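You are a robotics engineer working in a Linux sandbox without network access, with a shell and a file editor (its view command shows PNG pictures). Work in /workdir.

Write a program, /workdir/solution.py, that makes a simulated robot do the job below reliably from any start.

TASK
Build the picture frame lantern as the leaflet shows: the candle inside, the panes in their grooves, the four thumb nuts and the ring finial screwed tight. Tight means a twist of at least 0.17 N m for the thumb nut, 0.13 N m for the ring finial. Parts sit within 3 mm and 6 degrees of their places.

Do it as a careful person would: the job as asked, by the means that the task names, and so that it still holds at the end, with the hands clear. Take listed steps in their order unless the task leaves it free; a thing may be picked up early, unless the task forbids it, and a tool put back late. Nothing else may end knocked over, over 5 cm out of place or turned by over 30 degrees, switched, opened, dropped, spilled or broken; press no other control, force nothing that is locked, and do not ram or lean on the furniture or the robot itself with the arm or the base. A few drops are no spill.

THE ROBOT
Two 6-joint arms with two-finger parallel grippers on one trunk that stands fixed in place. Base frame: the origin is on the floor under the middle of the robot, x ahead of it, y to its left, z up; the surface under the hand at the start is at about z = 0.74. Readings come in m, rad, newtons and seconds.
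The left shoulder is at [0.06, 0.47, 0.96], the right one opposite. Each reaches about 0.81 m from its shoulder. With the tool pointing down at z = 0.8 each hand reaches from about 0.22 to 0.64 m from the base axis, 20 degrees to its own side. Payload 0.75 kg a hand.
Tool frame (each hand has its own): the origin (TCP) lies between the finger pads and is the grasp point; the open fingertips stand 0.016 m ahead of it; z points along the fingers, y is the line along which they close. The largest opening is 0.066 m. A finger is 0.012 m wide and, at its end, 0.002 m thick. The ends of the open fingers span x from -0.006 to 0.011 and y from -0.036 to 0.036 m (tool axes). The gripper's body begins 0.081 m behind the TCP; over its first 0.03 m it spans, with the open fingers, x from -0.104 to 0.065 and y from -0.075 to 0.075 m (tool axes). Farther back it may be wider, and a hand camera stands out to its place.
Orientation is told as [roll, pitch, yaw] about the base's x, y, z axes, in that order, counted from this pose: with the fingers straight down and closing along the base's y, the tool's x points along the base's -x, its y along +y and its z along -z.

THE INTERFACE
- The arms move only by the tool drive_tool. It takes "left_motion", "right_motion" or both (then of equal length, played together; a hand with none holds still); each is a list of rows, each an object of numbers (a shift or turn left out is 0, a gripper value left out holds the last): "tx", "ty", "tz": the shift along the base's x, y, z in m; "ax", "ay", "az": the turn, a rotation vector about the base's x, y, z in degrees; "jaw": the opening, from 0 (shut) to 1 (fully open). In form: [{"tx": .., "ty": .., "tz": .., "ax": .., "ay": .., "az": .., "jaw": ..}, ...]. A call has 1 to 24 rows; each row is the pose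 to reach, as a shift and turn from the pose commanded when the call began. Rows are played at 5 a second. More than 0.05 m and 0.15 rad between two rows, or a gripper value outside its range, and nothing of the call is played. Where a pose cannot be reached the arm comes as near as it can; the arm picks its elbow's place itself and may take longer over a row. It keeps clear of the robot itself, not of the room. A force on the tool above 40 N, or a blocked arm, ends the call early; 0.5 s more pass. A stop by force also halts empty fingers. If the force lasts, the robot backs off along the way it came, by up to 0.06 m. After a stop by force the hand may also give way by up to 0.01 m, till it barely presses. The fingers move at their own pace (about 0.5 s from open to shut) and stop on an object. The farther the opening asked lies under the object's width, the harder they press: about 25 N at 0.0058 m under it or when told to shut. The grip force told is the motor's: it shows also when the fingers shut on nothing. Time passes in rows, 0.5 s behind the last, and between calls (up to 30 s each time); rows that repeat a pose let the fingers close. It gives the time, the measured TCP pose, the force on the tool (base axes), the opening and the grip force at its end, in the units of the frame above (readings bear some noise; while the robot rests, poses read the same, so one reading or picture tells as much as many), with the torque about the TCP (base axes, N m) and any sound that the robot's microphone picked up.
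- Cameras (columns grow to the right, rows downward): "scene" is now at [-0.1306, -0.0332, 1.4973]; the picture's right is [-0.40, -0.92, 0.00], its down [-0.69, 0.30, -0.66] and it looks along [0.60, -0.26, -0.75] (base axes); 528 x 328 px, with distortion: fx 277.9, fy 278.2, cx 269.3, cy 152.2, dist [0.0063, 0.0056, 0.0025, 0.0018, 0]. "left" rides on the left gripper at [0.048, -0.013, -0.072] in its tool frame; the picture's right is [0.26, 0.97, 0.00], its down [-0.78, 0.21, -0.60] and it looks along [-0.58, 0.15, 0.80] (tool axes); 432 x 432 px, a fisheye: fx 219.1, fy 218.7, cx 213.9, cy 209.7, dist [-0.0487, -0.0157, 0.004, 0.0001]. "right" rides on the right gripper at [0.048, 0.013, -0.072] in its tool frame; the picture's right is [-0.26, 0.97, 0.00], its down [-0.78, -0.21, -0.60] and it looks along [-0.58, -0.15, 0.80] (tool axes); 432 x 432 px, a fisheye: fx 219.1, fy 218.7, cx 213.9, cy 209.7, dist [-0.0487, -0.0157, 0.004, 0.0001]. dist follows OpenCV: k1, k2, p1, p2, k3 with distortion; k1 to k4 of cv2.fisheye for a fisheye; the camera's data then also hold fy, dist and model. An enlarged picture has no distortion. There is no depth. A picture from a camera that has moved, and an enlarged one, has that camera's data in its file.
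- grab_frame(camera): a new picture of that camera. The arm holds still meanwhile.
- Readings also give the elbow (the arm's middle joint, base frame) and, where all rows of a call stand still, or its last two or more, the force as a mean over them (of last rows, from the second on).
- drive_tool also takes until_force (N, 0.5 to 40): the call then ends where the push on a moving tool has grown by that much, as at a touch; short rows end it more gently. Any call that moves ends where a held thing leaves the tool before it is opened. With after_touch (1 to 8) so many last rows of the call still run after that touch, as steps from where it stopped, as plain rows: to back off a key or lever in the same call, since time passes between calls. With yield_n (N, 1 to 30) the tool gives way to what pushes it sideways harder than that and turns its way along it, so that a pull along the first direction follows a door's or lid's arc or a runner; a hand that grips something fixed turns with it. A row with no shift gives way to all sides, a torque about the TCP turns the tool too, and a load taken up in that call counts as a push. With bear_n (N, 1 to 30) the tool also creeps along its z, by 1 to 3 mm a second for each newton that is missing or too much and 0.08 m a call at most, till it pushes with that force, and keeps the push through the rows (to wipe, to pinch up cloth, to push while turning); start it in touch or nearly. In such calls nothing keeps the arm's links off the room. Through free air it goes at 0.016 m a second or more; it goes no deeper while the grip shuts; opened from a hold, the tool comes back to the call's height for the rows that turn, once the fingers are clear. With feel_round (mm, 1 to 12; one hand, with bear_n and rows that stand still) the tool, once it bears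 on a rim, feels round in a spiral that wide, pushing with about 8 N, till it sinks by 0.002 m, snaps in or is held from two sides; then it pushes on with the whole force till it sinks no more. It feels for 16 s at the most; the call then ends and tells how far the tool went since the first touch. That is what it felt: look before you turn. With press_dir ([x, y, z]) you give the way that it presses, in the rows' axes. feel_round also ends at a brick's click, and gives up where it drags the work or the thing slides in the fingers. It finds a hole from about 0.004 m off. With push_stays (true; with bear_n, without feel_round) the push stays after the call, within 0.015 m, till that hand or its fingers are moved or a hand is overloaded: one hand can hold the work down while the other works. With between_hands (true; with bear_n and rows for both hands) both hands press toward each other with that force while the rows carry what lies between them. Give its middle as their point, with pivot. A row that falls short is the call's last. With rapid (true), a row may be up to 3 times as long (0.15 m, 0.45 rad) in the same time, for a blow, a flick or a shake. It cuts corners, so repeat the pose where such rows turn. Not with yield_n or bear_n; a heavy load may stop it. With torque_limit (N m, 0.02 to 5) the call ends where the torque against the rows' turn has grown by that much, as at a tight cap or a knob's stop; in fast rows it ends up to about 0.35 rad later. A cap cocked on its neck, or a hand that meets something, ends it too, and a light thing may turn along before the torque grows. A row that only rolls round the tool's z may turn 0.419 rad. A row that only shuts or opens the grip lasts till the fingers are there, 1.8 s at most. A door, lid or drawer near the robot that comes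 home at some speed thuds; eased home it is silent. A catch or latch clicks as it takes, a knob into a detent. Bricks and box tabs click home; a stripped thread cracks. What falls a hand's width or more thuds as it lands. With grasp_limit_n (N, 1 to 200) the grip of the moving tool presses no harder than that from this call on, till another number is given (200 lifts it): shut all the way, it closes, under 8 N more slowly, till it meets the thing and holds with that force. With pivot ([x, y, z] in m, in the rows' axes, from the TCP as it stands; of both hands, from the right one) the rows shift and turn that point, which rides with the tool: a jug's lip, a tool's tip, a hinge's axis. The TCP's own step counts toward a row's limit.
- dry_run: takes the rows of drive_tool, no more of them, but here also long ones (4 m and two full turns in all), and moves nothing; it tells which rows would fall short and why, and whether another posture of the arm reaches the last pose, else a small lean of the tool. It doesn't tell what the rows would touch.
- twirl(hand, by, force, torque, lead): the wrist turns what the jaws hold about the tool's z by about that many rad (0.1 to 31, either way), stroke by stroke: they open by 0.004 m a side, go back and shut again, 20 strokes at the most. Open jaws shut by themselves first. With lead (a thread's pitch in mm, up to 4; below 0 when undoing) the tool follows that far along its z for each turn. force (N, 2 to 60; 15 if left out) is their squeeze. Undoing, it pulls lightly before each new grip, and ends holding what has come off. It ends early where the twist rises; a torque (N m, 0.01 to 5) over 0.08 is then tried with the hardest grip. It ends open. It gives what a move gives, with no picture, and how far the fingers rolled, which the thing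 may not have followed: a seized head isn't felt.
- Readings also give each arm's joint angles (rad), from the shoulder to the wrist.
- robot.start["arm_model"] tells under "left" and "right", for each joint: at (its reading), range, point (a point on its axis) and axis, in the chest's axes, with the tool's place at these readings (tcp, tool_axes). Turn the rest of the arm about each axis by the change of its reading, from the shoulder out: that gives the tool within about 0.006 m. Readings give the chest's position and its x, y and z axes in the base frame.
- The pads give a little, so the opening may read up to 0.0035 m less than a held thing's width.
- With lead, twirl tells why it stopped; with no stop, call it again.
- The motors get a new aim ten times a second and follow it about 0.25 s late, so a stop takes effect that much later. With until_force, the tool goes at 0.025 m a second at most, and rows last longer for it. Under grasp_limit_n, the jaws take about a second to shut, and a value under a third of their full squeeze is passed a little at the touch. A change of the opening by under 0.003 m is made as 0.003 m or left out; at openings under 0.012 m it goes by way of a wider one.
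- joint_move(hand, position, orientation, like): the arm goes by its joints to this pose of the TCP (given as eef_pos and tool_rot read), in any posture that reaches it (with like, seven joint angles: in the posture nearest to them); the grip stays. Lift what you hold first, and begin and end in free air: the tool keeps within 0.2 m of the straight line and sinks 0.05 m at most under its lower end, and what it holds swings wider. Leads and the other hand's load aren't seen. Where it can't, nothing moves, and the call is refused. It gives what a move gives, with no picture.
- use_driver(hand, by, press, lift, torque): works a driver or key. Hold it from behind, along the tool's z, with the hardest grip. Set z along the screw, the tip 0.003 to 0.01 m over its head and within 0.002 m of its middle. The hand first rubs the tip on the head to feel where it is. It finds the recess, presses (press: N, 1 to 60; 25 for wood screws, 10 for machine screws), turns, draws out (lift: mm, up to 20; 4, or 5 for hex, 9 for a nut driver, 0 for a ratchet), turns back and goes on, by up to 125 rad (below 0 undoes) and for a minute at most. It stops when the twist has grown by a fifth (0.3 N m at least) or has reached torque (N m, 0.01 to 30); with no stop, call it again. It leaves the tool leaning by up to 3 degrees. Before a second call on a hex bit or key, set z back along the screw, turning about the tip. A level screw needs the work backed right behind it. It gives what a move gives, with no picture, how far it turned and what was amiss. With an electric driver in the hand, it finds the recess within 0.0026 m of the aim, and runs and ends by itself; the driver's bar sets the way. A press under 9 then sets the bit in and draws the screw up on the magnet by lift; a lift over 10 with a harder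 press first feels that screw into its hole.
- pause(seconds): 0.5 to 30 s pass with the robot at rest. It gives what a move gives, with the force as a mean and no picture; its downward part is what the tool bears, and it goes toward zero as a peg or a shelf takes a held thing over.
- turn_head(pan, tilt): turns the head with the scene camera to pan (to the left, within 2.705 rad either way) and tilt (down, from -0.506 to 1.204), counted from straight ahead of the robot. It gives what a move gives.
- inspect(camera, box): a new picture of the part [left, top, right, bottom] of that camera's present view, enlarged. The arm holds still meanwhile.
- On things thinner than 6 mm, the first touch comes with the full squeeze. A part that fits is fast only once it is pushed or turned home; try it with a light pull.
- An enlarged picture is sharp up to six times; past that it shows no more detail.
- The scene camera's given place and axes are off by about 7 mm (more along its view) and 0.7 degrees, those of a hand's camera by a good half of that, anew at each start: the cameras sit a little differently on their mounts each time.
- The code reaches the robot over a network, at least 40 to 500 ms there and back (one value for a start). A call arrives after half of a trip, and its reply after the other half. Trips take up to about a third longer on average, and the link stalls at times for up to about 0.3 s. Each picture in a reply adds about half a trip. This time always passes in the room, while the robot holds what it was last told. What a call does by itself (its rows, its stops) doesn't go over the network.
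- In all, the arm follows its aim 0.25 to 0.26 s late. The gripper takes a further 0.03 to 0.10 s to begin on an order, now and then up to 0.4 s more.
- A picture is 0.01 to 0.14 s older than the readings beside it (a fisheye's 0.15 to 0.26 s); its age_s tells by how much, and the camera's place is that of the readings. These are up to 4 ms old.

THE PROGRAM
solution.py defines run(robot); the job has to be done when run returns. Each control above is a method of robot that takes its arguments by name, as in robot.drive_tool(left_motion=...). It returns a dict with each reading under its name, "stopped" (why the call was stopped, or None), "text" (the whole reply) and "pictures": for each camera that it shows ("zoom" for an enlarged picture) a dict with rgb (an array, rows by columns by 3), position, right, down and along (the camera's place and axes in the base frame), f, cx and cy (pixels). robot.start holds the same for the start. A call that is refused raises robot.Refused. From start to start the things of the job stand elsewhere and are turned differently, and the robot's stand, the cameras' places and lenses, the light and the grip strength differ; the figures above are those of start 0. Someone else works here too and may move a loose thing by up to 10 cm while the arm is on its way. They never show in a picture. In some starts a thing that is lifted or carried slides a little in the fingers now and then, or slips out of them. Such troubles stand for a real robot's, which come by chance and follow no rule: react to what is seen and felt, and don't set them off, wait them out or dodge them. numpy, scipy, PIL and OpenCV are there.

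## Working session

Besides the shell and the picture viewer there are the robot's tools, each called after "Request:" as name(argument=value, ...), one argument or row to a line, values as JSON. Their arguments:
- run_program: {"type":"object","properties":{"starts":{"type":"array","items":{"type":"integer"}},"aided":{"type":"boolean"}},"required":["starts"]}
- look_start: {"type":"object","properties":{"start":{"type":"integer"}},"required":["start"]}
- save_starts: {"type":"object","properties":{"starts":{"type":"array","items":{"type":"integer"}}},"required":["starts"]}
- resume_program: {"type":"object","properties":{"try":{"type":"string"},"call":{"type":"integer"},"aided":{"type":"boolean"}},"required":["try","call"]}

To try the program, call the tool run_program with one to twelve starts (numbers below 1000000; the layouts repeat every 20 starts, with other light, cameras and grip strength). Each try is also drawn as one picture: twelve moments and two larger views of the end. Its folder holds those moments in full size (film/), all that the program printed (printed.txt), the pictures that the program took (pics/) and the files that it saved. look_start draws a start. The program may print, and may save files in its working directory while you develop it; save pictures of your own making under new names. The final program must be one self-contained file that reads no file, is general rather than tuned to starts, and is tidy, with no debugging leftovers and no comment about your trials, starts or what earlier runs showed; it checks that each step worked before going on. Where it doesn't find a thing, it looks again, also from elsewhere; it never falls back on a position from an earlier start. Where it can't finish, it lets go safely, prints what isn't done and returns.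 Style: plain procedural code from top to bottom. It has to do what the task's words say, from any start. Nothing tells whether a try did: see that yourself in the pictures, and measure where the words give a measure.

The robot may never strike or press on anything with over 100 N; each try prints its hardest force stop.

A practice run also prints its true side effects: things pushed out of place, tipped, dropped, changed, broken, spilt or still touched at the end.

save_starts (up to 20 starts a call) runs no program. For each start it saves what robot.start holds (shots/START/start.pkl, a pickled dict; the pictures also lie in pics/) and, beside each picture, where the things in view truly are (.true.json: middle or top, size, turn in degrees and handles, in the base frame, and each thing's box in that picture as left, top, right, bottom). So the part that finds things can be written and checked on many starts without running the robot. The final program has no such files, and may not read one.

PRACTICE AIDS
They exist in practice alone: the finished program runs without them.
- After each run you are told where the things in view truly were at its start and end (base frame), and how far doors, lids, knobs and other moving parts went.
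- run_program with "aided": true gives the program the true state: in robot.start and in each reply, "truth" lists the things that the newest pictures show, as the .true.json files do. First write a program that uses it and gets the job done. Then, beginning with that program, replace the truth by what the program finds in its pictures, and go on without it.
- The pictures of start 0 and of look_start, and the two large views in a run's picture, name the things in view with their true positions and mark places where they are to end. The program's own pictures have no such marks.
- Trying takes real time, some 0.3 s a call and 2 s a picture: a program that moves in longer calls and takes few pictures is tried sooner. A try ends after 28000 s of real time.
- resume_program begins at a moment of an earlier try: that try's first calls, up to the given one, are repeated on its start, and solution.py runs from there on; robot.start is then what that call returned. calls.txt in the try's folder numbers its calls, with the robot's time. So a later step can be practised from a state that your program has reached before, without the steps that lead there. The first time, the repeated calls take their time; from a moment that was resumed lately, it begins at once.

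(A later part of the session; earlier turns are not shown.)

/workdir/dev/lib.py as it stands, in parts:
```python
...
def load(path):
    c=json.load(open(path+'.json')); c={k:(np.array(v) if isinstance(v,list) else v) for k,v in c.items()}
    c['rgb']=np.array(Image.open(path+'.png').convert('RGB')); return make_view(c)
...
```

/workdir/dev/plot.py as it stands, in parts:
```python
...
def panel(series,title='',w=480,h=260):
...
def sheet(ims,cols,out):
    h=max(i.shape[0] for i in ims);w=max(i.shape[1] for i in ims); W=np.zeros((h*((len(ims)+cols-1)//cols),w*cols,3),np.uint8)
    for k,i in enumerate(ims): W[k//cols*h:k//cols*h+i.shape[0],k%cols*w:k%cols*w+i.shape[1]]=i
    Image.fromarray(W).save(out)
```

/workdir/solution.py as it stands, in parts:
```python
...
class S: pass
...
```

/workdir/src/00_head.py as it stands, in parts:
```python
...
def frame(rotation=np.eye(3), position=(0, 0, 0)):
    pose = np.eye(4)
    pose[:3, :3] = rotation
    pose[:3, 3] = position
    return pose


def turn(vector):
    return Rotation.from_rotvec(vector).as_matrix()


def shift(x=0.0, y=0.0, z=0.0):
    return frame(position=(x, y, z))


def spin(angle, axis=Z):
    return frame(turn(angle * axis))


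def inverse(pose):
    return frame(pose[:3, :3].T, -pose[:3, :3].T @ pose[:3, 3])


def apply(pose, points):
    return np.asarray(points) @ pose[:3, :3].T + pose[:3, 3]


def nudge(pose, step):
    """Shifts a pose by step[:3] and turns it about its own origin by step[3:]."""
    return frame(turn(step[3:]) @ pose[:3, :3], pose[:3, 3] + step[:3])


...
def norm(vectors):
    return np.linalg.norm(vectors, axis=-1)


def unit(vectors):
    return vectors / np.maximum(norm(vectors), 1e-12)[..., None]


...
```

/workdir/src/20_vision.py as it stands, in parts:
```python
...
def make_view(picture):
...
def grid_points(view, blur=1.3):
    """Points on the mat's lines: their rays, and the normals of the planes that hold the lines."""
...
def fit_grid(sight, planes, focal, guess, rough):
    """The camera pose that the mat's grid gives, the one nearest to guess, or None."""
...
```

View /tmp/a.png

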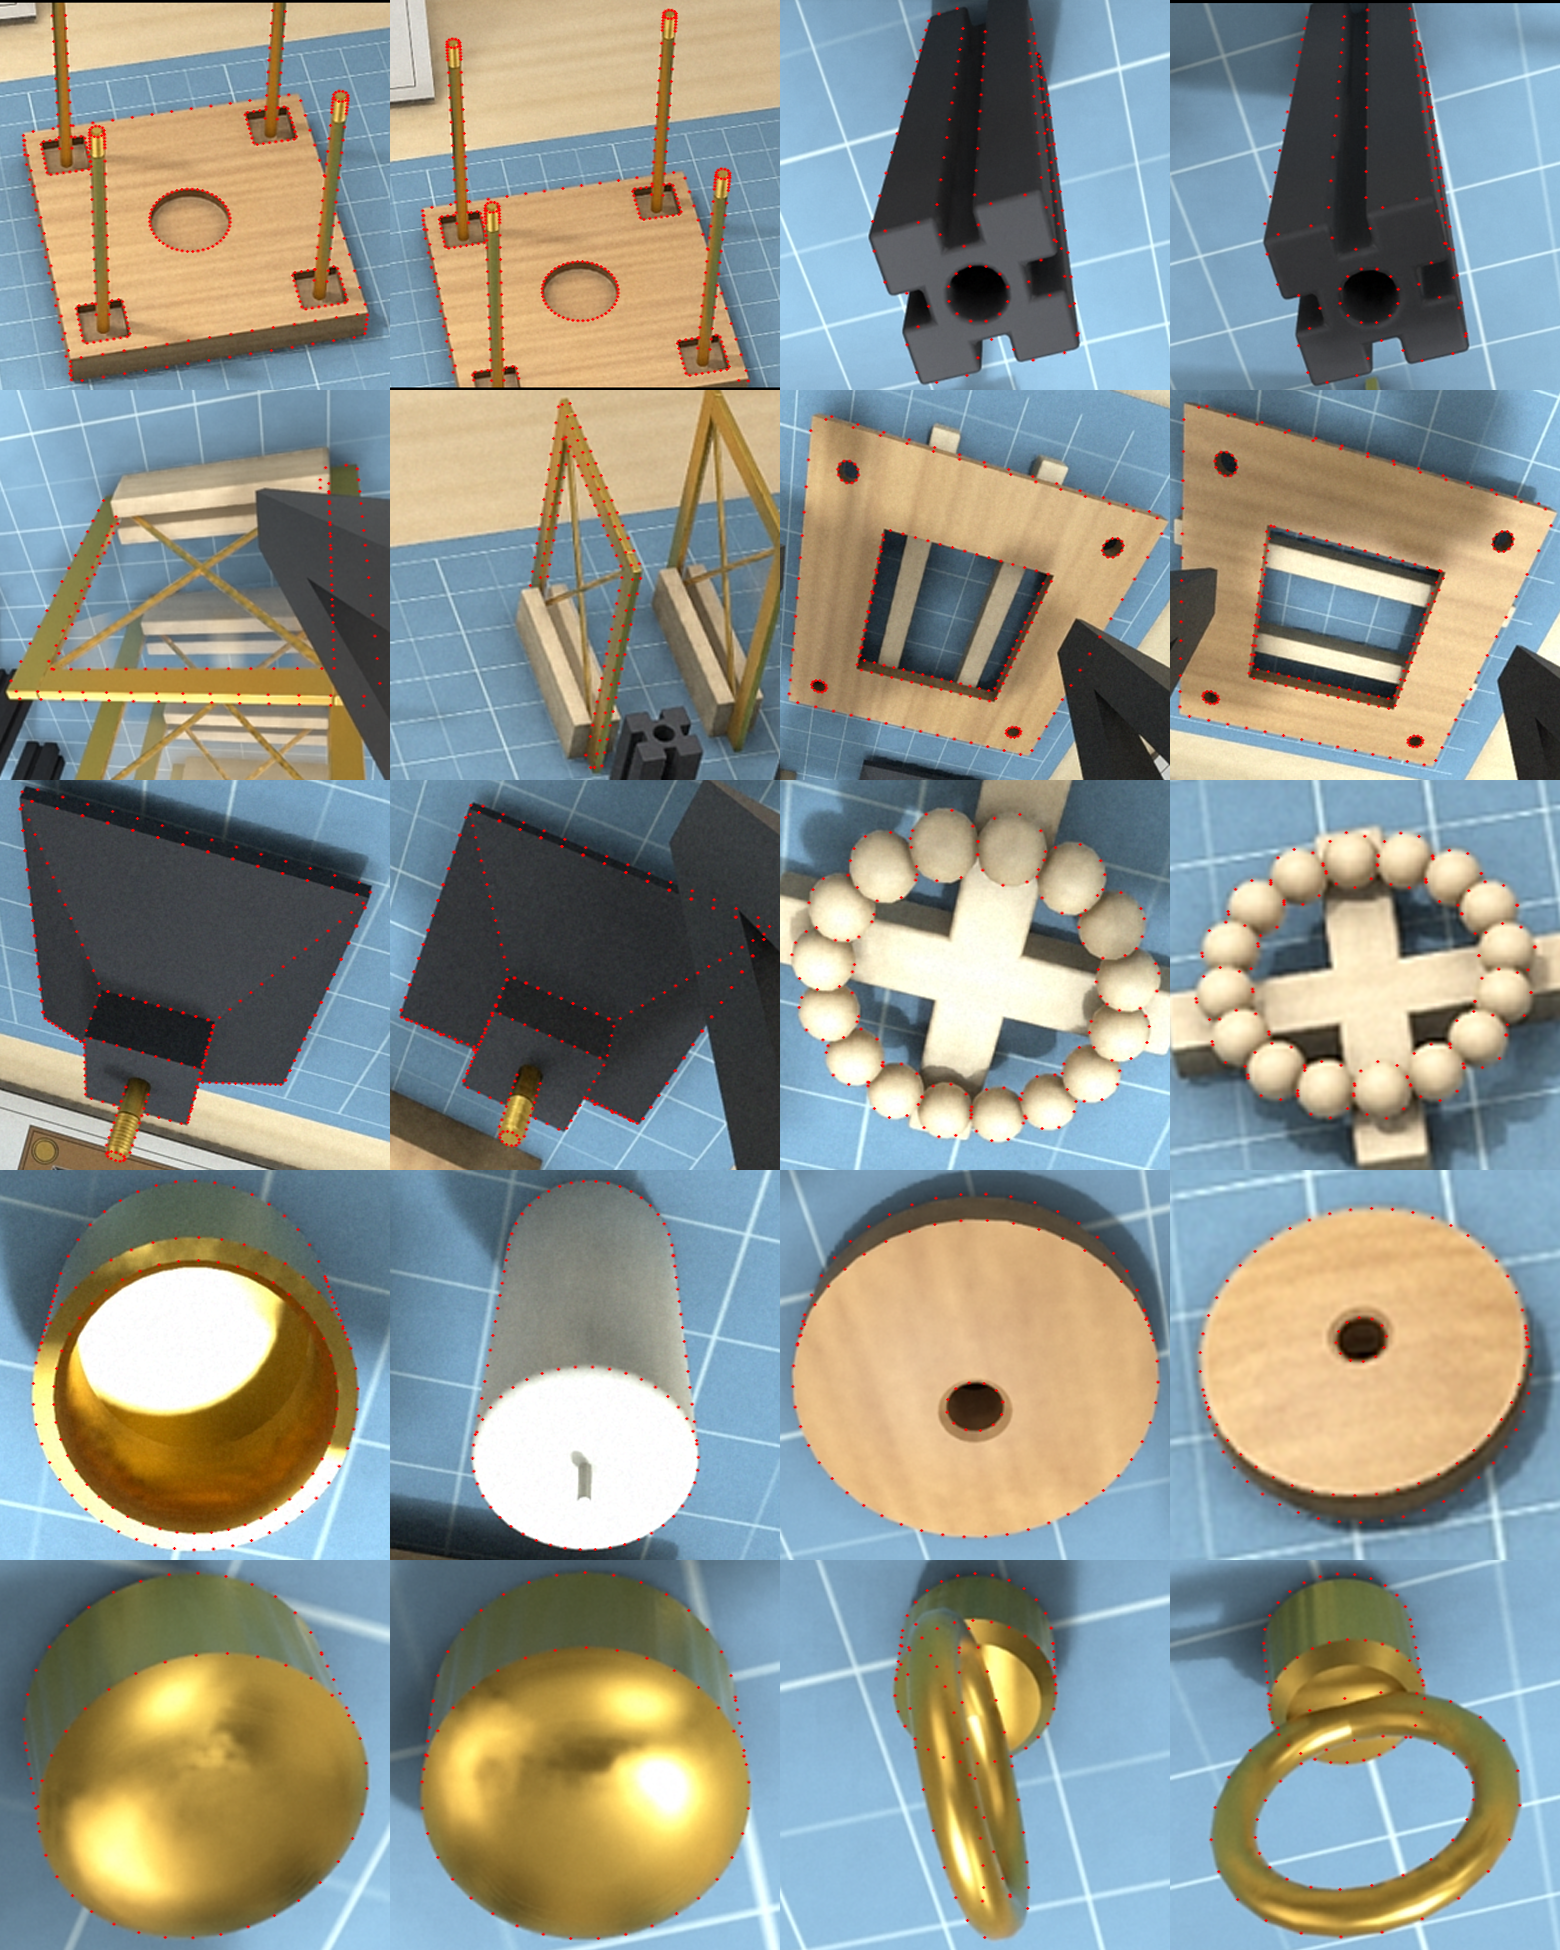

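```bash
cd /workdir; cat > src/30_arm.py <<'EOF'

# ---------------------------------------------------------------- arms

JOINTS = [0, 1, 3, 4, 5, 6]
OPEN = 0.066
FINGERS_DOWN = frame(np.diag([-1.0, 1.0, -1.0]))
SLACK = np.array([4.5, 7.0, 7.5, 8.0, 2.0, 3.5]) * 1e-3  # how far friction lets each joint trail its aim
ENCODER_NOISE = 0.5e-3
CALIBRATION_DOUBT = np.r_[[0.04] * 6, [4 * MM] * 3, [0.008] * 3, [0.01] * 3, [0.01] * 3]


def make_arm(name, start):
    model, chest = start["arm_model"][name], np.array(start["chest position"])
    left, _, right = np.linalg.svd(np.array(model["tool_axes"]).T)
    arm = SimpleNamespace(
        name=name, at=np.array(model["at"])[JOINTS], limits=np.array(model["range"])[JOINTS],
        pivots=np.array(model["point"])[JOINTS] + chest, axes=unit(np.array(model["axis"])[JOINTS]),
        end=frame(left @ right, np.array(model["tcp"]) + chest),
        calibration=np.zeros(18), sightings=[], correction=np.zeros(6), held=None, grip=None)
    read_arm(arm, start)
    arm.aim = arm.joints.copy()
    arm.mount = inverse(forward(arm, arm.joints)[0]) @ make_view(start["pictures"][name]).told
    return arm


def read_arm(arm, reply):
    told = frame(Rotation.from_euler("xyz", reply[arm.name + "_tool_rot"]).as_matrix(), reply[arm.name + "_eef_pos"])
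    arm.joints = np.array(reply[arm.name + "_joint angles"])[JOINTS]
    pose, slope = forward(arm, arm.joints)
    scale = np.array([5, 5, 5, 1, 1, 1.0])
    slope, miss = slope * scale[:, None], gap(told @ FINGERS_DOWN, pose) * scale
    arm.joints += np.linalg.solve(slope.T @ slope + np.eye(6), slope.T @ miss)
    arm.opening, arm.squeeze = reply[arm.name + "_grip_width"], reply[arm.name + "_finger_force"]
    arm.force, arm.torque = np.array(reply[arm.name + "_ft_force"]), np.array(reply[arm.name + "_moment"])


def forward(arm, joints):
    """The tool's pose at these joint angles, and its slope with respect to them."""
    rotations = turn(arm.axes * (joints - arm.at)[:, None])
    pose, pivots, axes = np.eye(4), [], []
    for rotation, pivot, axis in zip(rotations, arm.pivots, arm.axes):
        pivots.append(apply(pose, pivot))
        axes.append(pose[:3, :3] @ axis)
        pose = pose @ frame(rotation, pivot - rotation @ pivot)
    pose = pose @ arm.end
    return pose, np.c_[np.cross(axes, pose[:3, 3] - pivots), axes].T


def stand(arm):
    return nudge(np.eye(4), arm.calibration[12:])


def tool_pose(arm, joints=None):
    """Where the tool truly is."""
    joints = arm.joints + arm.correction if joints is None else joints
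    return stand(arm) @ forward(arm, joints + arm.calibration[:6])[0]


def camera_mount(arm):
    return nudge(arm.mount, arm.calibration[6:12])


def solve_joints(arm, goal, joints):
    """The joint readings at which the tool is truly at goal, or None."""
    goal, joints = inverse(stand(arm)) @ goal, joints + arm.calibration[:6]
    for _ in range(40):
        pose, slope = forward(arm, joints)
        miss = gap(goal, pose)
        if norm(miss) < 1e-6:
            joints = joints - arm.calibration[:6]
            inside = (joints > arm.limits[:, 0] + 0.05) & (joints < arm.limits[:, 1] - 0.05)
            return joints if inside.all() and joints[2] > 0.3 else None
        step = np.linalg.solve(slope.T @ slope + 1e-6 * np.eye(6), slope.T @ miss)
        joints = joints + step * min(1, 0.4 / abs(step).max())
    return None


def camera_slopes(arm, joints):
    """The camera's pose and its slopes with respect to the joints and to the calibration."""
    tool, by_joints = forward(arm, joints + arm.calibration[:6])
    camera = stand(arm) @ tool @ camera_mount(arm)
    by_joints[:3] += np.cross(by_joints[3:].T, apply(tool, camera_mount(arm)[:3, 3]) - tool[:3, 3]).T
    by_stand = np.eye(6)
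    by_stand[:3, 3:] = np.cross(np.eye(3), camera[:3, 3]).T
    return camera, by_joints, np.c_[by_joints, np.kron(np.eye(2), tool[:3, :3]), by_stand]


def calibrate(arm):
    """Fits the joints' zeros, the camera's mount and the arm's stand to all camera poses seen so far."""
    for _ in range(3):
        total = np.diag(CALIBRATION_DOUBT ** -2)
        pull = -total @ arm.calibration
        for joints, seen in arm.sightings:
            camera, by_joints, slope = camera_slopes(arm, joints)
            weight = np.linalg.inv(np.linalg.inv(seen.certainty) + by_joints @ by_joints.T * ENCODER_NOISE ** 2)
            miss = gap(seen.pose, camera)
            weight /= 1 + miss @ weight @ miss / 30
            total += slope.T @ weight @ slope
            pull += slope.T @ weight @ miss
        arm.calibration += np.linalg.solve(total, pull)


def command(name, **arguments):
    reply = getattr(S.robot, name)(**arguments)
    for arm in S.arms:
        if arm.name + "_eef_pos" in reply:
            before = arm.joints
            read_arm(arm, reply)
            if abs(arm.joints - before).max() > 1e-3:
                arm.correction = np.zeros(6)
    return reply


def drive(arm, aims, jaw=None, **options):
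    """Plays joint aims as the rows of one call; tells whether all of them were played."""
    start = forward(arm, arm.aim)[0]
    rows = []
    for aim in aims:
        step = gap(forward(arm, aim)[0], start)
        rows.append(dict(zip(("tx", "ty", "tz", "ax", "ay", "az"), map(float, np.r_[step[:3], step[3:] / DEG]))))
        if jaw is not None:
            rows[-1]["jaw"] = float(np.clip(jaw / OPEN, 0, 1))
    reply = command("drive_tool", **{arm.name + "_motion": rows}, **options)
    done = not reply["stopped"] and "out of reach" not in reply["text"]
    arm.aim = aims[-1].copy() if done else arm.joints.copy()
    return done

EOF
cat > dev/build.sh <<'EOF'
#!/bin/bash
# usage: build.sh [experiment file]
cd /workdir
cat src/*.py > solution.py
if [ -n "$1" ]; then cat dev/devtools.py "$1" >> solution.py; fi
python3 -c "import ast;ast.parse(open('/workdir/solution.py').read())"
EOF
chmod +x dev/build.sh
cat > dev/devtools.py <<'EOF'

import pickle, time
np.set_printoptions(precision=2, suppress=True, linewidth=170)
EOF
cat > dev/e1.py <<'EOF'
def rough(arm,goal,hold=1):
    a=tool_pose(arm,arm.aim); d=gap(goal,a); n=int(max(norm(d[:3])/0.03,norm(d[3:])/0.12))+1; q=arm.aim; Q=[]
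    for i in range(1,n+1): q=solve_joints(arm,nudge(a,d*i/n),q); Q.append(q)
    Q+=[q]*hold
    for k in range(0,len(Q),24): drive(arm,Q[k:k+24])
def see(arm):
    v=make_view(command('inspect',camera=arm.name,box=[120,20,310,210])['pictures']['zoom'])
    f=fit_grid(*grid_points(v),v.focal[0],tool_pose(arm,arm.joints)@camera_mount(arm),True)
    return f
def run(robot):
    S.robot=robot; S.grid=shift(0.003,-0.007,0.746); S.misprint=np.zeros((2,200))
    S.arms=L,R=[make_arm(n,robot.start) for n in('left','right')]
    rough(L,shift(0.3,0.4,1.05)@FINGERS_DOWN)
    for p,y in (((0.3,-0.3,0.95),0),((0.3,-0.25,0.95),40),((0.35,-0.2,0.97),-40),((0.42,-0.2,0.95),0)):
        rough(R,shift(*p)@spin(y*DEG)@FINGERS_DOWN); f=see(R); R.sightings.append((R.joints.copy(),f)); calibrate(R)
    out=[]
    for j in range(6):
        for sg,n,st in ((1,1,0.015),(1,10,0.0006),(-1,1,SLACK[j]*1.5),(-1,14,0.0006)):
            for i in range(n):
                drive(R,[R.aim+np.eye(6)[j]*sg*st]); f=see(R)
                cam,J,_=camera_slopes(R,R.joints)
                out.append((j,R.aim.copy(),R.joints.copy(),R.joints+np.linalg.solve(J,gap(f.pose,cam)),R.force))
    pickle.dump(out,open('out.pkl','wb'))
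EOF
dev/build.sh dev/e1.py
```

```text
(no output)
```

Request:
run_program(
  starts=[2],
)

```text
start 2: the program ran to its end; ended at 274 s after 321 calls; force stops 0; side effects: none; picture: runs/007_start2/film.png
truly, at the start (base frame, m): candle cup middle [0.353, 0.108, 0.759], turned -90.0 degrees; beaded ring middle [0.383, 0.008, 0.761], turned -90.0 degrees; unlit candle middle [0.353, 0.188, 0.776], turned -90.0 degrees; grooved post middle [0.368, -0.297, 0.804], turned -90.0 degrees; framed pane middle [0.488, -0.316, 0.8], turned 0.0 degrees; grooved post middle [0.368, -0.357, 0.804], turned -90.0 degrees; framed pane middle [0.488, -0.371, 0.8], turned 0.0 degrees; grooved post middle [0.368, -0.417, 0.804], turned -90.0 degrees; framed pane middle [0.488, -0.426, 0.8], turned 0.0 degrees; grooved post middle [0.368, -0.477, 0.804], turned -90.0 degrees; framed pane middle [0.488, -0.481, 0.8], turned 0.0 degrees; lantern crown plate middle [0.478, 0.158, 0.762], turned -90.0 degrees; lantern roof middle [0.498, 0.008, 0.781], turned -90.0 degrees; round hood middle [0.288, 0.008, 0.752], turned -90.0 degrees; thumb nut middle [0.283, -0.297, 0.754], turned -90.0 degrees; thumb nut middle [0.283, -0.357, 0.754], turned -90.0 degrees
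truly, at the end (base frame, m): candle cup middle [0.353, 0.108, 0.759], turned -90.0 degrees; beaded ring middle [0.383, 0.008, 0.761], turned -90.0 degrees; unlit candle middle [0.353, 0.188, 0.776], turned -90.0 degrees; grooved post middle [0.368, -0.297, 0.804], turned -90.0 degrees; framed pane middle [0.488, -0.316, 0.8], turned 0.0 degrees; grooved post middle [0.368, -0.357, 0.804], turned -90.0 degrees; framed pane middle [0.488, -0.371, 0.8], turned 0.0 degrees; grooved post middle [0.368, -0.417, 0.804], turned -90.0 degrees; framed pane middle [0.488, -0.426, 0.8], turned 0.0 degrees; grooved post middle [0.368, -0.477, 0.804], turned -90.0 degrees; framed pane middle [0.488, -0.481, 0.8], turned 0.0 degrees; lantern crown plate middle [0.478, 0.158, 0.762], turned -90.0 degrees; lantern roof middle [0.498, 0.008, 0.781], turned -90.0 degrees; round hood middle [0.288, 0.008, 0.752], turned -90.0 degrees; thumb nut middle [0.283, -0.297, 0.754], turned -90.0 degrees; thumb nut middle [0.283, -0.357, 0.754], turned -90.0 degrees
```

```bash
cd /workdir; cat > /tmp/t.py <<'EOF'
import sys; sys.path.insert(0,'/workdir/dev')
from lib import *
O=pickle.load(open('/workdir/runs/007_start2/out.pkl','rb')); ims=[]
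for j in range(6):
    o=[x for x in O if x[0]==j]; a,q,t=[np.array([x[k][j] for x in o])*1000 for k in(1,2,3)]
    ims.append(panel([t-t[0],a-a[0],q-t[0]],f'j{j} lag0={a[0]-t[0]:.1f} lag10={a[10]-t[10]:.1f} end={a[-1]-t[-1]:.1f}'))
sheet(ims,3,'/tmp/a.png')
EOF
python3 /tmp/t.py
```

```text
(no output)
```

View /tmp/a.png

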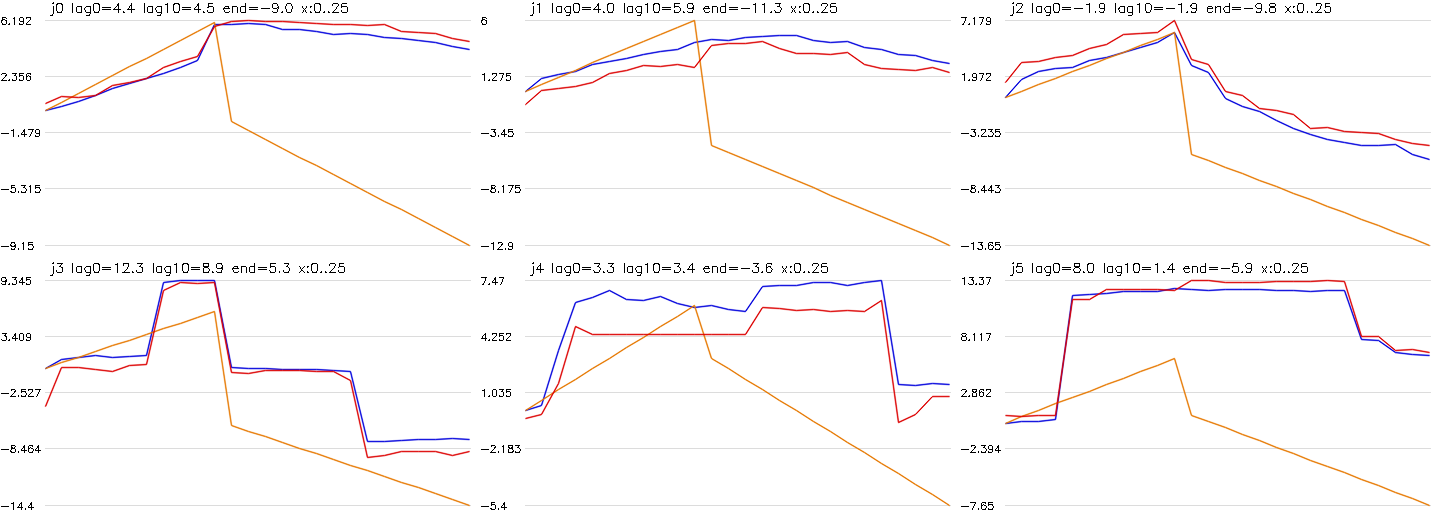

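```bash
cd /workdir; python3 - <<'EOF'
s=open('dev/e1.py').read()
head=s[:s.index("    out=[]")]
open('dev/e2.py','w').write(head+'''    out=[]; rng=np.random.default_rng(0)
    def rec(tag,**k):
        f=see(R); cam,J,_=camera_slopes(R,R.joints); Jt=forward(R,R.joints)[1]
        t=R.joints+np.linalg.solve(J,gap(f.pose,cam))
        out.append(dict(tag=tag,aim=R.aim.copy(),q=R.joints.copy(),t=t,tau=Jt.T@np.r_[R.force,R.torque],**k)); return t
    q0=R.aim.copy(); back=np.array([1,-1,-1,1,-1,1])*0.03
    for n in (1,3):
        for i in range(7):
            g=q0+rng.uniform(-0.003,0.003,6)
            drive(R,[g+back]*3+[g+back*(1-k/n) for k in range(1,n+1)]+[g]*2+[g+np.sign(back)*SLACK*0.7]*4); rec(f'A{n}',g=g)
    # stiffness and centre
    for sg in (1,-1,1,-1):
        drive(R,[R.aim+sg*SLACK*0.5]*12); rec('K')
    K=[o for o in out if o['tag']=='K']
    centre=np.mean([o['aim']-o['t'] for o in K],0)
    kp=(K[0]['tau']-K[1]['tau']+K[2]['tau']-K[3]['tau'])/((K[0]['aim']-K[0]['t'])-(K[1]['aim']-K[1]['t'])+(K[2]['aim']-K[2]['t'])-(K[3]['aim']-K[3]['t']))
    print('kp',kp,'tau',np.mean([o['tau'] for o in K],0),'lag',centre*1000)
    centre=centre-np.mean([o['tau'] for o in K],0)/np.maximum(kp,10)
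    drive(R,[K[-1]['t']+centre]*6); t=rec('B0')
    for n in (1,3,16):
        for amp in (0.005,0.008,0.011,0.014,0.018):
            if n==16 and amp>0.012: continue
            for sg in (1,-1):
                drive(R,[t+centre+sg*amp*np.array([1,-1,1,1,0.6,0.7])]*n+[t+centre]*4); t1=rec('B',n=n,amp=amp*sg,t0=t); t=t1
    pickle.dump(out,open('out.pkl','wb'))
''')
EOF
dev/build.sh dev/e2.py
```

```text
(no output)
```

Request:
run_program(
  starts=[2,3],
)

```text
start 2: the program crashed; ended at 124 s after 77 calls; force stops 0; side effects: none; picture: runs/008_start2/film.png
truly, at the start (base frame, m): candle cup middle [0.353, 0.108, 0.759], turned -90.0 degrees; beaded ring middle [0.383, 0.008, 0.761], turned -90.0 degrees; unlit candle middle [0.353, 0.188, 0.776], turned -90.0 degrees; grooved post middle [0.368, -0.297, 0.804], turned -90.0 degrees; framed pane middle [0.488, -0.316, 0.8], turned 0.0 degrees; grooved post middle [0.368, -0.357, 0.804], turned -90.0 degrees; framed pane middle [0.488, -0.371, 0.8], turned 0.0 degrees; grooved post middle [0.368, -0.417, 0.804], turned -90.0 degrees; framed pane middle [0.488, -0.426, 0.8], turned 0.0 degrees; grooved post middle [0.368, -0.477, 0.804], turned -90.0 degrees; framed pane middle [0.488, -0.481, 0.8], turned 0.0 degrees; lantern crown plate middle [0.478, 0.158, 0.762], turned -90.0 degrees; lantern roof middle [0.498, 0.008, 0.781], turned -90.0 degrees; round hood middle [0.288, 0.008, 0.752], turned -90.0 degrees; thumb nut middle [0.283, -0.297, 0.754], turned -90.0 degrees; thumb nut middle [0.283, -0.357, 0.754], turned -90.0 degrees
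truly, at the end (base frame, m): candle cup middle [0.353, 0.108, 0.759], turned -90.0 degrees; beaded ring middle [0.383, 0.008, 0.761], turned -90.0 degrees; unlit candle middle [0.353, 0.188, 0.776], turned -90.0 degrees; grooved post middle [0.368, -0.297, 0.804], turned -90.0 degrees; framed pane middle [0.488, -0.316, 0.8], turned 0.0 degrees; grooved post middle [0.368, -0.357, 0.804], turned -90.0 degrees; framed pane middle [0.488, -0.371, 0.8], turned 0.0 degrees; grooved post middle [0.368, -0.417, 0.804], turned -90.0 degrees; framed pane middle [0.488, -0.426, 0.8], turned 0.0 degrees; grooved post middle [0.368, -0.477, 0.804], turned -90.0 degrees; framed pane middle [0.488, -0.481, 0.8], turned 0.0 degrees; lantern crown plate middle [0.478, 0.158, 0.762], turned -90.0 degrees; lantern roof middle [0.498, 0.008, 0.781], turned -90.0 degrees; round hood middle [0.288, 0.008, 0.752], turned -90.0 degrees; thumb nut middle [0.283, -0.297, 0.754], turned -90.0 degrees; thumb nut middle [0.283, -0.357, 0.754], turned -90.0 degrees
kp [  -7.86 -102.6  -632.74  -12.24 -100.44  -34.4 ] tau [-0.05 -0.07  0.34 -0.02  0.29  0.02] lag [-2.89  2.78 -8.78  9.69  1.53 -9.23]
Traceback (most recent call last):
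  File "solution.py", line 555, in run
    drive(R,[t+centre+sg*amp*np.array([1,-1,1,1,0.6,0.7])]*n+[t+centre]*4); t1=rec('B',n=n,amp=amp*sg,t0=t); t=t1
                                                                               ~~~^^^^^^^^^^^^^^^^^^^^^^^^^
  File "solution.py", line 535, in rec
    t=R.joints+np.linalg.solve(J,gap(f.pose,cam))
                                     ^^^^^^
AttributeError: 'NoneType' object has no attribute 'pose'

start 3: the program ran to its end; ended at 134 s after 99 calls; force stops 0; side effects: ln base is still touched; picture: runs/008_start3/film.png
truly, at the start (base frame, m): candle cup middle [0.353, 0.108, 0.759], turned -90.0 degrees; beaded ring middle [0.383, 0.008, 0.761], turned -90.0 degrees; unlit candle middle [0.353, 0.188, 0.776], turned -90.0 degrees; grooved post middle [0.368, -0.297, 0.804], turned -90.0 degrees; framed pane middle [0.488, -0.316, 0.8], turned 0.0 degrees; grooved post middle [0.368, -0.357, 0.804], turned -90.0 degrees; framed pane middle [0.488, -0.371, 0.8], turned 0.0 degrees; grooved post middle [0.368, -0.417, 0.804], turned -90.0 degrees; framed pane middle [0.488, -0.426, 0.8], turned 0.0 degrees; grooved post middle [0.368, -0.477, 0.804], turned -90.0 degrees; framed pane middle [0.488, -0.481, 0.8], turned 0.0 degrees; lantern crown plate middle [0.478, 0.158, 0.762], turned -90.0 degrees; lantern roof middle [0.498, 0.008, 0.781], turned -90.0 degrees; round hood middle [0.288, 0.008, 0.752], turned -90.0 degrees; thumb nut middle [0.283, -0.297, 0.754], turned -90.0 degrees; thumb nut middle [0.283, -0.357, 0.754], turned -90.0 degrees
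truly, at the end (base frame, m): candle cup middle [0.353, 0.107, 0.759], turned -90.0 degrees; beaded ring middle [0.383, 0.007, 0.761], turned -90.0 degrees; unlit candle middle [0.353, 0.187, 0.776], turned -90.0 degrees; grooved post middle [0.367, -0.297, 0.804], turned -88.0 degrees; framed pane middle [0.488, -0.316, 0.8], turned 0.0 degrees; grooved post middle [0.368, -0.358, 0.804], turned -90.0 degrees; framed pane middle [0.488, -0.371, 0.8], turned 0.0 degrees; grooved post middle [0.368, -0.418, 0.804], turned -90.0 degrees; framed pane middle [0.488, -0.426, 0.8], turned 0.0 degrees; grooved post middle [0.368, -0.478, 0.804], turned -90.0 degrees; framed pane middle [0.488, -0.481, 0.8], turned 0.0 degrees; lantern crown plate middle [0.478, 0.157, 0.762], turned -90.0 degrees; lantern roof middle [0.498, 0.007, 0.781], turned -90.0 degrees; round hood middle [0.288, 0.007, 0.752], turned -90.0 degrees; thumb nut middle [0.283, -0.298, 0.754], turned -90.0 degrees; thumb nut middle [0.283, -0.358, 0.754], turned -90.0 degrees
kp [ -57.43 -121.08  -75.6   -18.86   78.73  -29.02] tau [ 0.11 -0.34 -0.3   0.02 -0.08  0.  ] lag [-1.34 -1.88 -4.09  7.34  4.07 -2.6 ]
```

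```bash
cd /workdir; cat > /tmp/t.py <<'EOF'
import sys; sys.path.insert(0,'/workdir/dev')
from lib import *
for run in sys.argv[1:]:
  O=pickle.load(open(f'/workdir/runs/{run}/out.pkl','rb')); print(run)
  for tag in('A1','A3'):
    E=np.array([(o['t']-o['g'])*1000 for o in O if o['tag']==tag])
    if len(E): print(tag,'mean',E.mean(0),'sd',E[1:].std(0))
  if 'x' in run: continue
  for o in O:
    if o['tag']=='K': print('K',(o['aim']-o['t'])*1000,o['tau'])
    if o['tag']=='B' and '008' not in run: print('B',o['n'],o['amp']*1000,(o['t']-o['t0'])*1000*np.array([1,-1,1,1,1,1]))
EOF
python3 /tmp/t.py 008_start3
python3 - <<'EOF'
s=open('/workdir/dev/e2.py').read()
s=s.replace("centre=centre-np.mean([o['tau'] for o in K],0)/np.maximum(kp,10)","centre=centre+np.clip(np.mean([o['tau'] for o in K],0)/np.array([200,200,200,40,40,20]),-0.004,0.004)")
s=s.replace("(0.42,-0.2,0.95)","(0.42,-0.2,0.97)").replace("drive(R,[R.aim+sg*SLACK*0.5]*12)","drive(R,[R.aim+sg*SLACK]*1); command('pause',seconds=4)").replace("for sg in (1,-1,1,-1):\n","drive(R,[R.aim-SLACK/2])\n    for sg in (1,-1,1,-1):\n")
open('/workdir/dev/e2.py','w').write(s)
EOF
dev/build.sh dev/e2.py
```

```text
008_start3
A1 mean [ 3.02 -3.5  -1.45 -1.93 -2.02  6.48] sd [2.75 3.58 4.51 2.17 2.94 2.89]
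A3 mean [ 4.06 -5.77  3.11 -1.83 -4.18  6.25] sd [1.15 2.37 4.01 0.78 2.65 1.63]
K [-0.18 -0.06 -1.02 10.35  3.49 -1.7 ] [ 0.   -0.76 -0.51 -0.05 -0.01 -0.03]
K [-2.37 -3.38 -5.76  5.4   5.34 -3.46] [ 0.45 -0.17 -0.28  0.18 -0.15  0.04]
K [-0.29 -0.27 -2.86  9.29  4.45 -1.76] [ 0.1  -0.33 -0.42 -0.01 -0.17 -0.02]
K [-2.52 -3.79 -6.73  4.32  2.99 -3.5 ] [-0.09 -0.09 -0.   -0.05  0.01  0.01]
```

Request:
run_program(
  starts=[2,4],
)

```text
start 2: the program ran to its end; ended at 183 s after 104 calls; force stops 0; side effects: none; picture: runs/009_start2/film.png
truly, at the start (base frame, m): candle cup middle [0.353, 0.108, 0.759], turned -90.0 degrees; beaded ring middle [0.383, 0.008, 0.761], turned -90.0 degrees; unlit candle middle [0.353, 0.188, 0.776], turned -90.0 degrees; grooved post middle [0.368, -0.297, 0.804], turned -90.0 degrees; framed pane middle [0.488, -0.316, 0.8], turned 0.0 degrees; grooved post middle [0.368, -0.357, 0.804], turned -90.0 degrees; framed pane middle [0.488, -0.371, 0.8], turned 0.0 degrees; grooved post middle [0.368, -0.417, 0.804], turned -90.0 degrees; framed pane middle [0.488, -0.426, 0.8], turned 0.0 degrees; grooved post middle [0.368, -0.477, 0.804], turned -90.0 degrees; framed pane middle [0.488, -0.481, 0.8], turned 0.0 degrees; lantern crown plate middle [0.478, 0.158, 0.762], turned -90.0 degrees; lantern roof middle [0.498, 0.008, 0.781], turned -90.0 degrees; round hood middle [0.288, 0.008, 0.752], turned -90.0 degrees; thumb nut middle [0.283, -0.297, 0.754], turned -90.0 degrees; thumb nut middle [0.283, -0.357, 0.754], turned -90.0 degrees
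truly, at the end (base frame, m): candle cup middle [0.353, 0.108, 0.759], turned -90.0 degrees; beaded ring middle [0.383, 0.008, 0.761], turned -90.0 degrees; unlit candle middle [0.353, 0.188, 0.776], turned -90.0 degrees; grooved post middle [0.368, -0.297, 0.804], turned -90.0 degrees; framed pane middle [0.488, -0.316, 0.8], turned 0.0 degrees; grooved post middle [0.368, -0.357, 0.804], turned -90.0 degrees; framed pane middle [0.488, -0.371, 0.8], turned 0.0 degrees; grooved post middle [0.368, -0.417, 0.804], turned -90.0 degrees; framed pane middle [0.488, -0.426, 0.8], turned 0.0 degrees; grooved post middle [0.368, -0.477, 0.804], turned -90.0 degrees; framed pane middle [0.488, -0.481, 0.8], turned 0.0 degrees; lantern crown plate middle [0.478, 0.158, 0.762], turned -90.0 degrees; lantern roof middle [0.498, 0.008, 0.781], turned -90.0 degrees; round hood middle [0.288, 0.008, 0.752], turned -90.0 degrees; thumb nut middle [0.283, -0.297, 0.754], turned -90.0 degrees; thumb nut middle [0.283, -0.357, 0.754], turned -90.0 degrees
kp [ -45.08 -100.9   -92.15  -33.74   29.79  -12.8 ] tau [-0.13  0.22  0.42 -0.06  0.22  0.02] lag [-4.94 -2.21 -6.44 10.6   2.41 -8.48]

start 4: the program ran to its end; ended at 145 s after 104 calls; force stops 0; side effects: none; picture: runs/009_start4/film.png
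truly, at the start (base frame, m): candle cup middle [0.353, 0.108, 0.759], turned -90.0 degrees; beaded ring middle [0.383, 0.008, 0.761], turned -90.0 degrees; unlit candle middle [0.353, 0.188, 0.776], turned -90.0 degrees; grooved post middle [0.368, -0.297, 0.804], turned -90.0 degrees; framed pane middle [0.488, -0.316, 0.8], turned 0.0 degrees; grooved post middle [0.368, -0.357, 0.804], turned -90.0 degrees; framed pane middle [0.488, -0.371, 0.8], turned 0.0 degrees; grooved post middle [0.368, -0.417, 0.804], turned -90.0 degrees; framed pane middle [0.488, -0.426, 0.8], turned 0.0 degrees; grooved post middle [0.368, -0.477, 0.804], turned -90.0 degrees; framed pane middle [0.488, -0.481, 0.8], turned 0.0 degrees; lantern crown plate middle [0.478, 0.158, 0.762], turned -90.0 degrees; lantern roof middle [0.498, 0.008, 0.781], turned -90.0 degrees; round hood middle [0.288, 0.008, 0.752], turned -90.0 degrees; thumb nut middle [0.283, -0.297, 0.754], turned -90.0 degrees; thumb nut middle [0.283, -0.357, 0.754], turned -90.0 degrees
truly, at the end (base frame, m): candle cup middle [0.353, 0.108, 0.759], turned -90.0 degrees; beaded ring middle [0.383, 0.008, 0.761], turned -90.0 degrees; unlit candle middle [0.353, 0.188, 0.776], turned -90.0 degrees; grooved post middle [0.368, -0.297, 0.804], turned -90.0 degrees; framed pane middle [0.488, -0.316, 0.8], turned 0.0 degrees; grooved post middle [0.368, -0.357, 0.804], turned -90.0 degrees; framed pane middle [0.488, -0.371, 0.8], turned 0.0 degrees; grooved post middle [0.368, -0.417, 0.804], turned -90.0 degrees; framed pane middle [0.488, -0.426, 0.8], turned 0.0 degrees; grooved post middle [0.368, -0.477, 0.804], turned -90.0 degrees; framed pane middle [0.488, -0.481, 0.8], turned 0.0 degrees; lantern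 crown plate middle [0.478, 0.158, 0.762], turned -90.0 degrees; lantern roof middle [0.498, 0.008, 0.781], turned -90.0 degrees; round hood middle [0.288, 0.008, 0.752], turned -90.0 degrees; thumb nut middle [0.283, -0.297, 0.754], turned -90.0 degrees; thumb nut middle [0.283, -0.357, 0.754], turned -90.0 degrees
kp [  28.91 -103.16  -92.12  -49.8  -155.17    3.72] tau [ 0.22 -0.06  0.06  0.1   0.09 -0.01] lag [-1.5  -5.87 -3.45  5.07  2.66 -2.  ]
```

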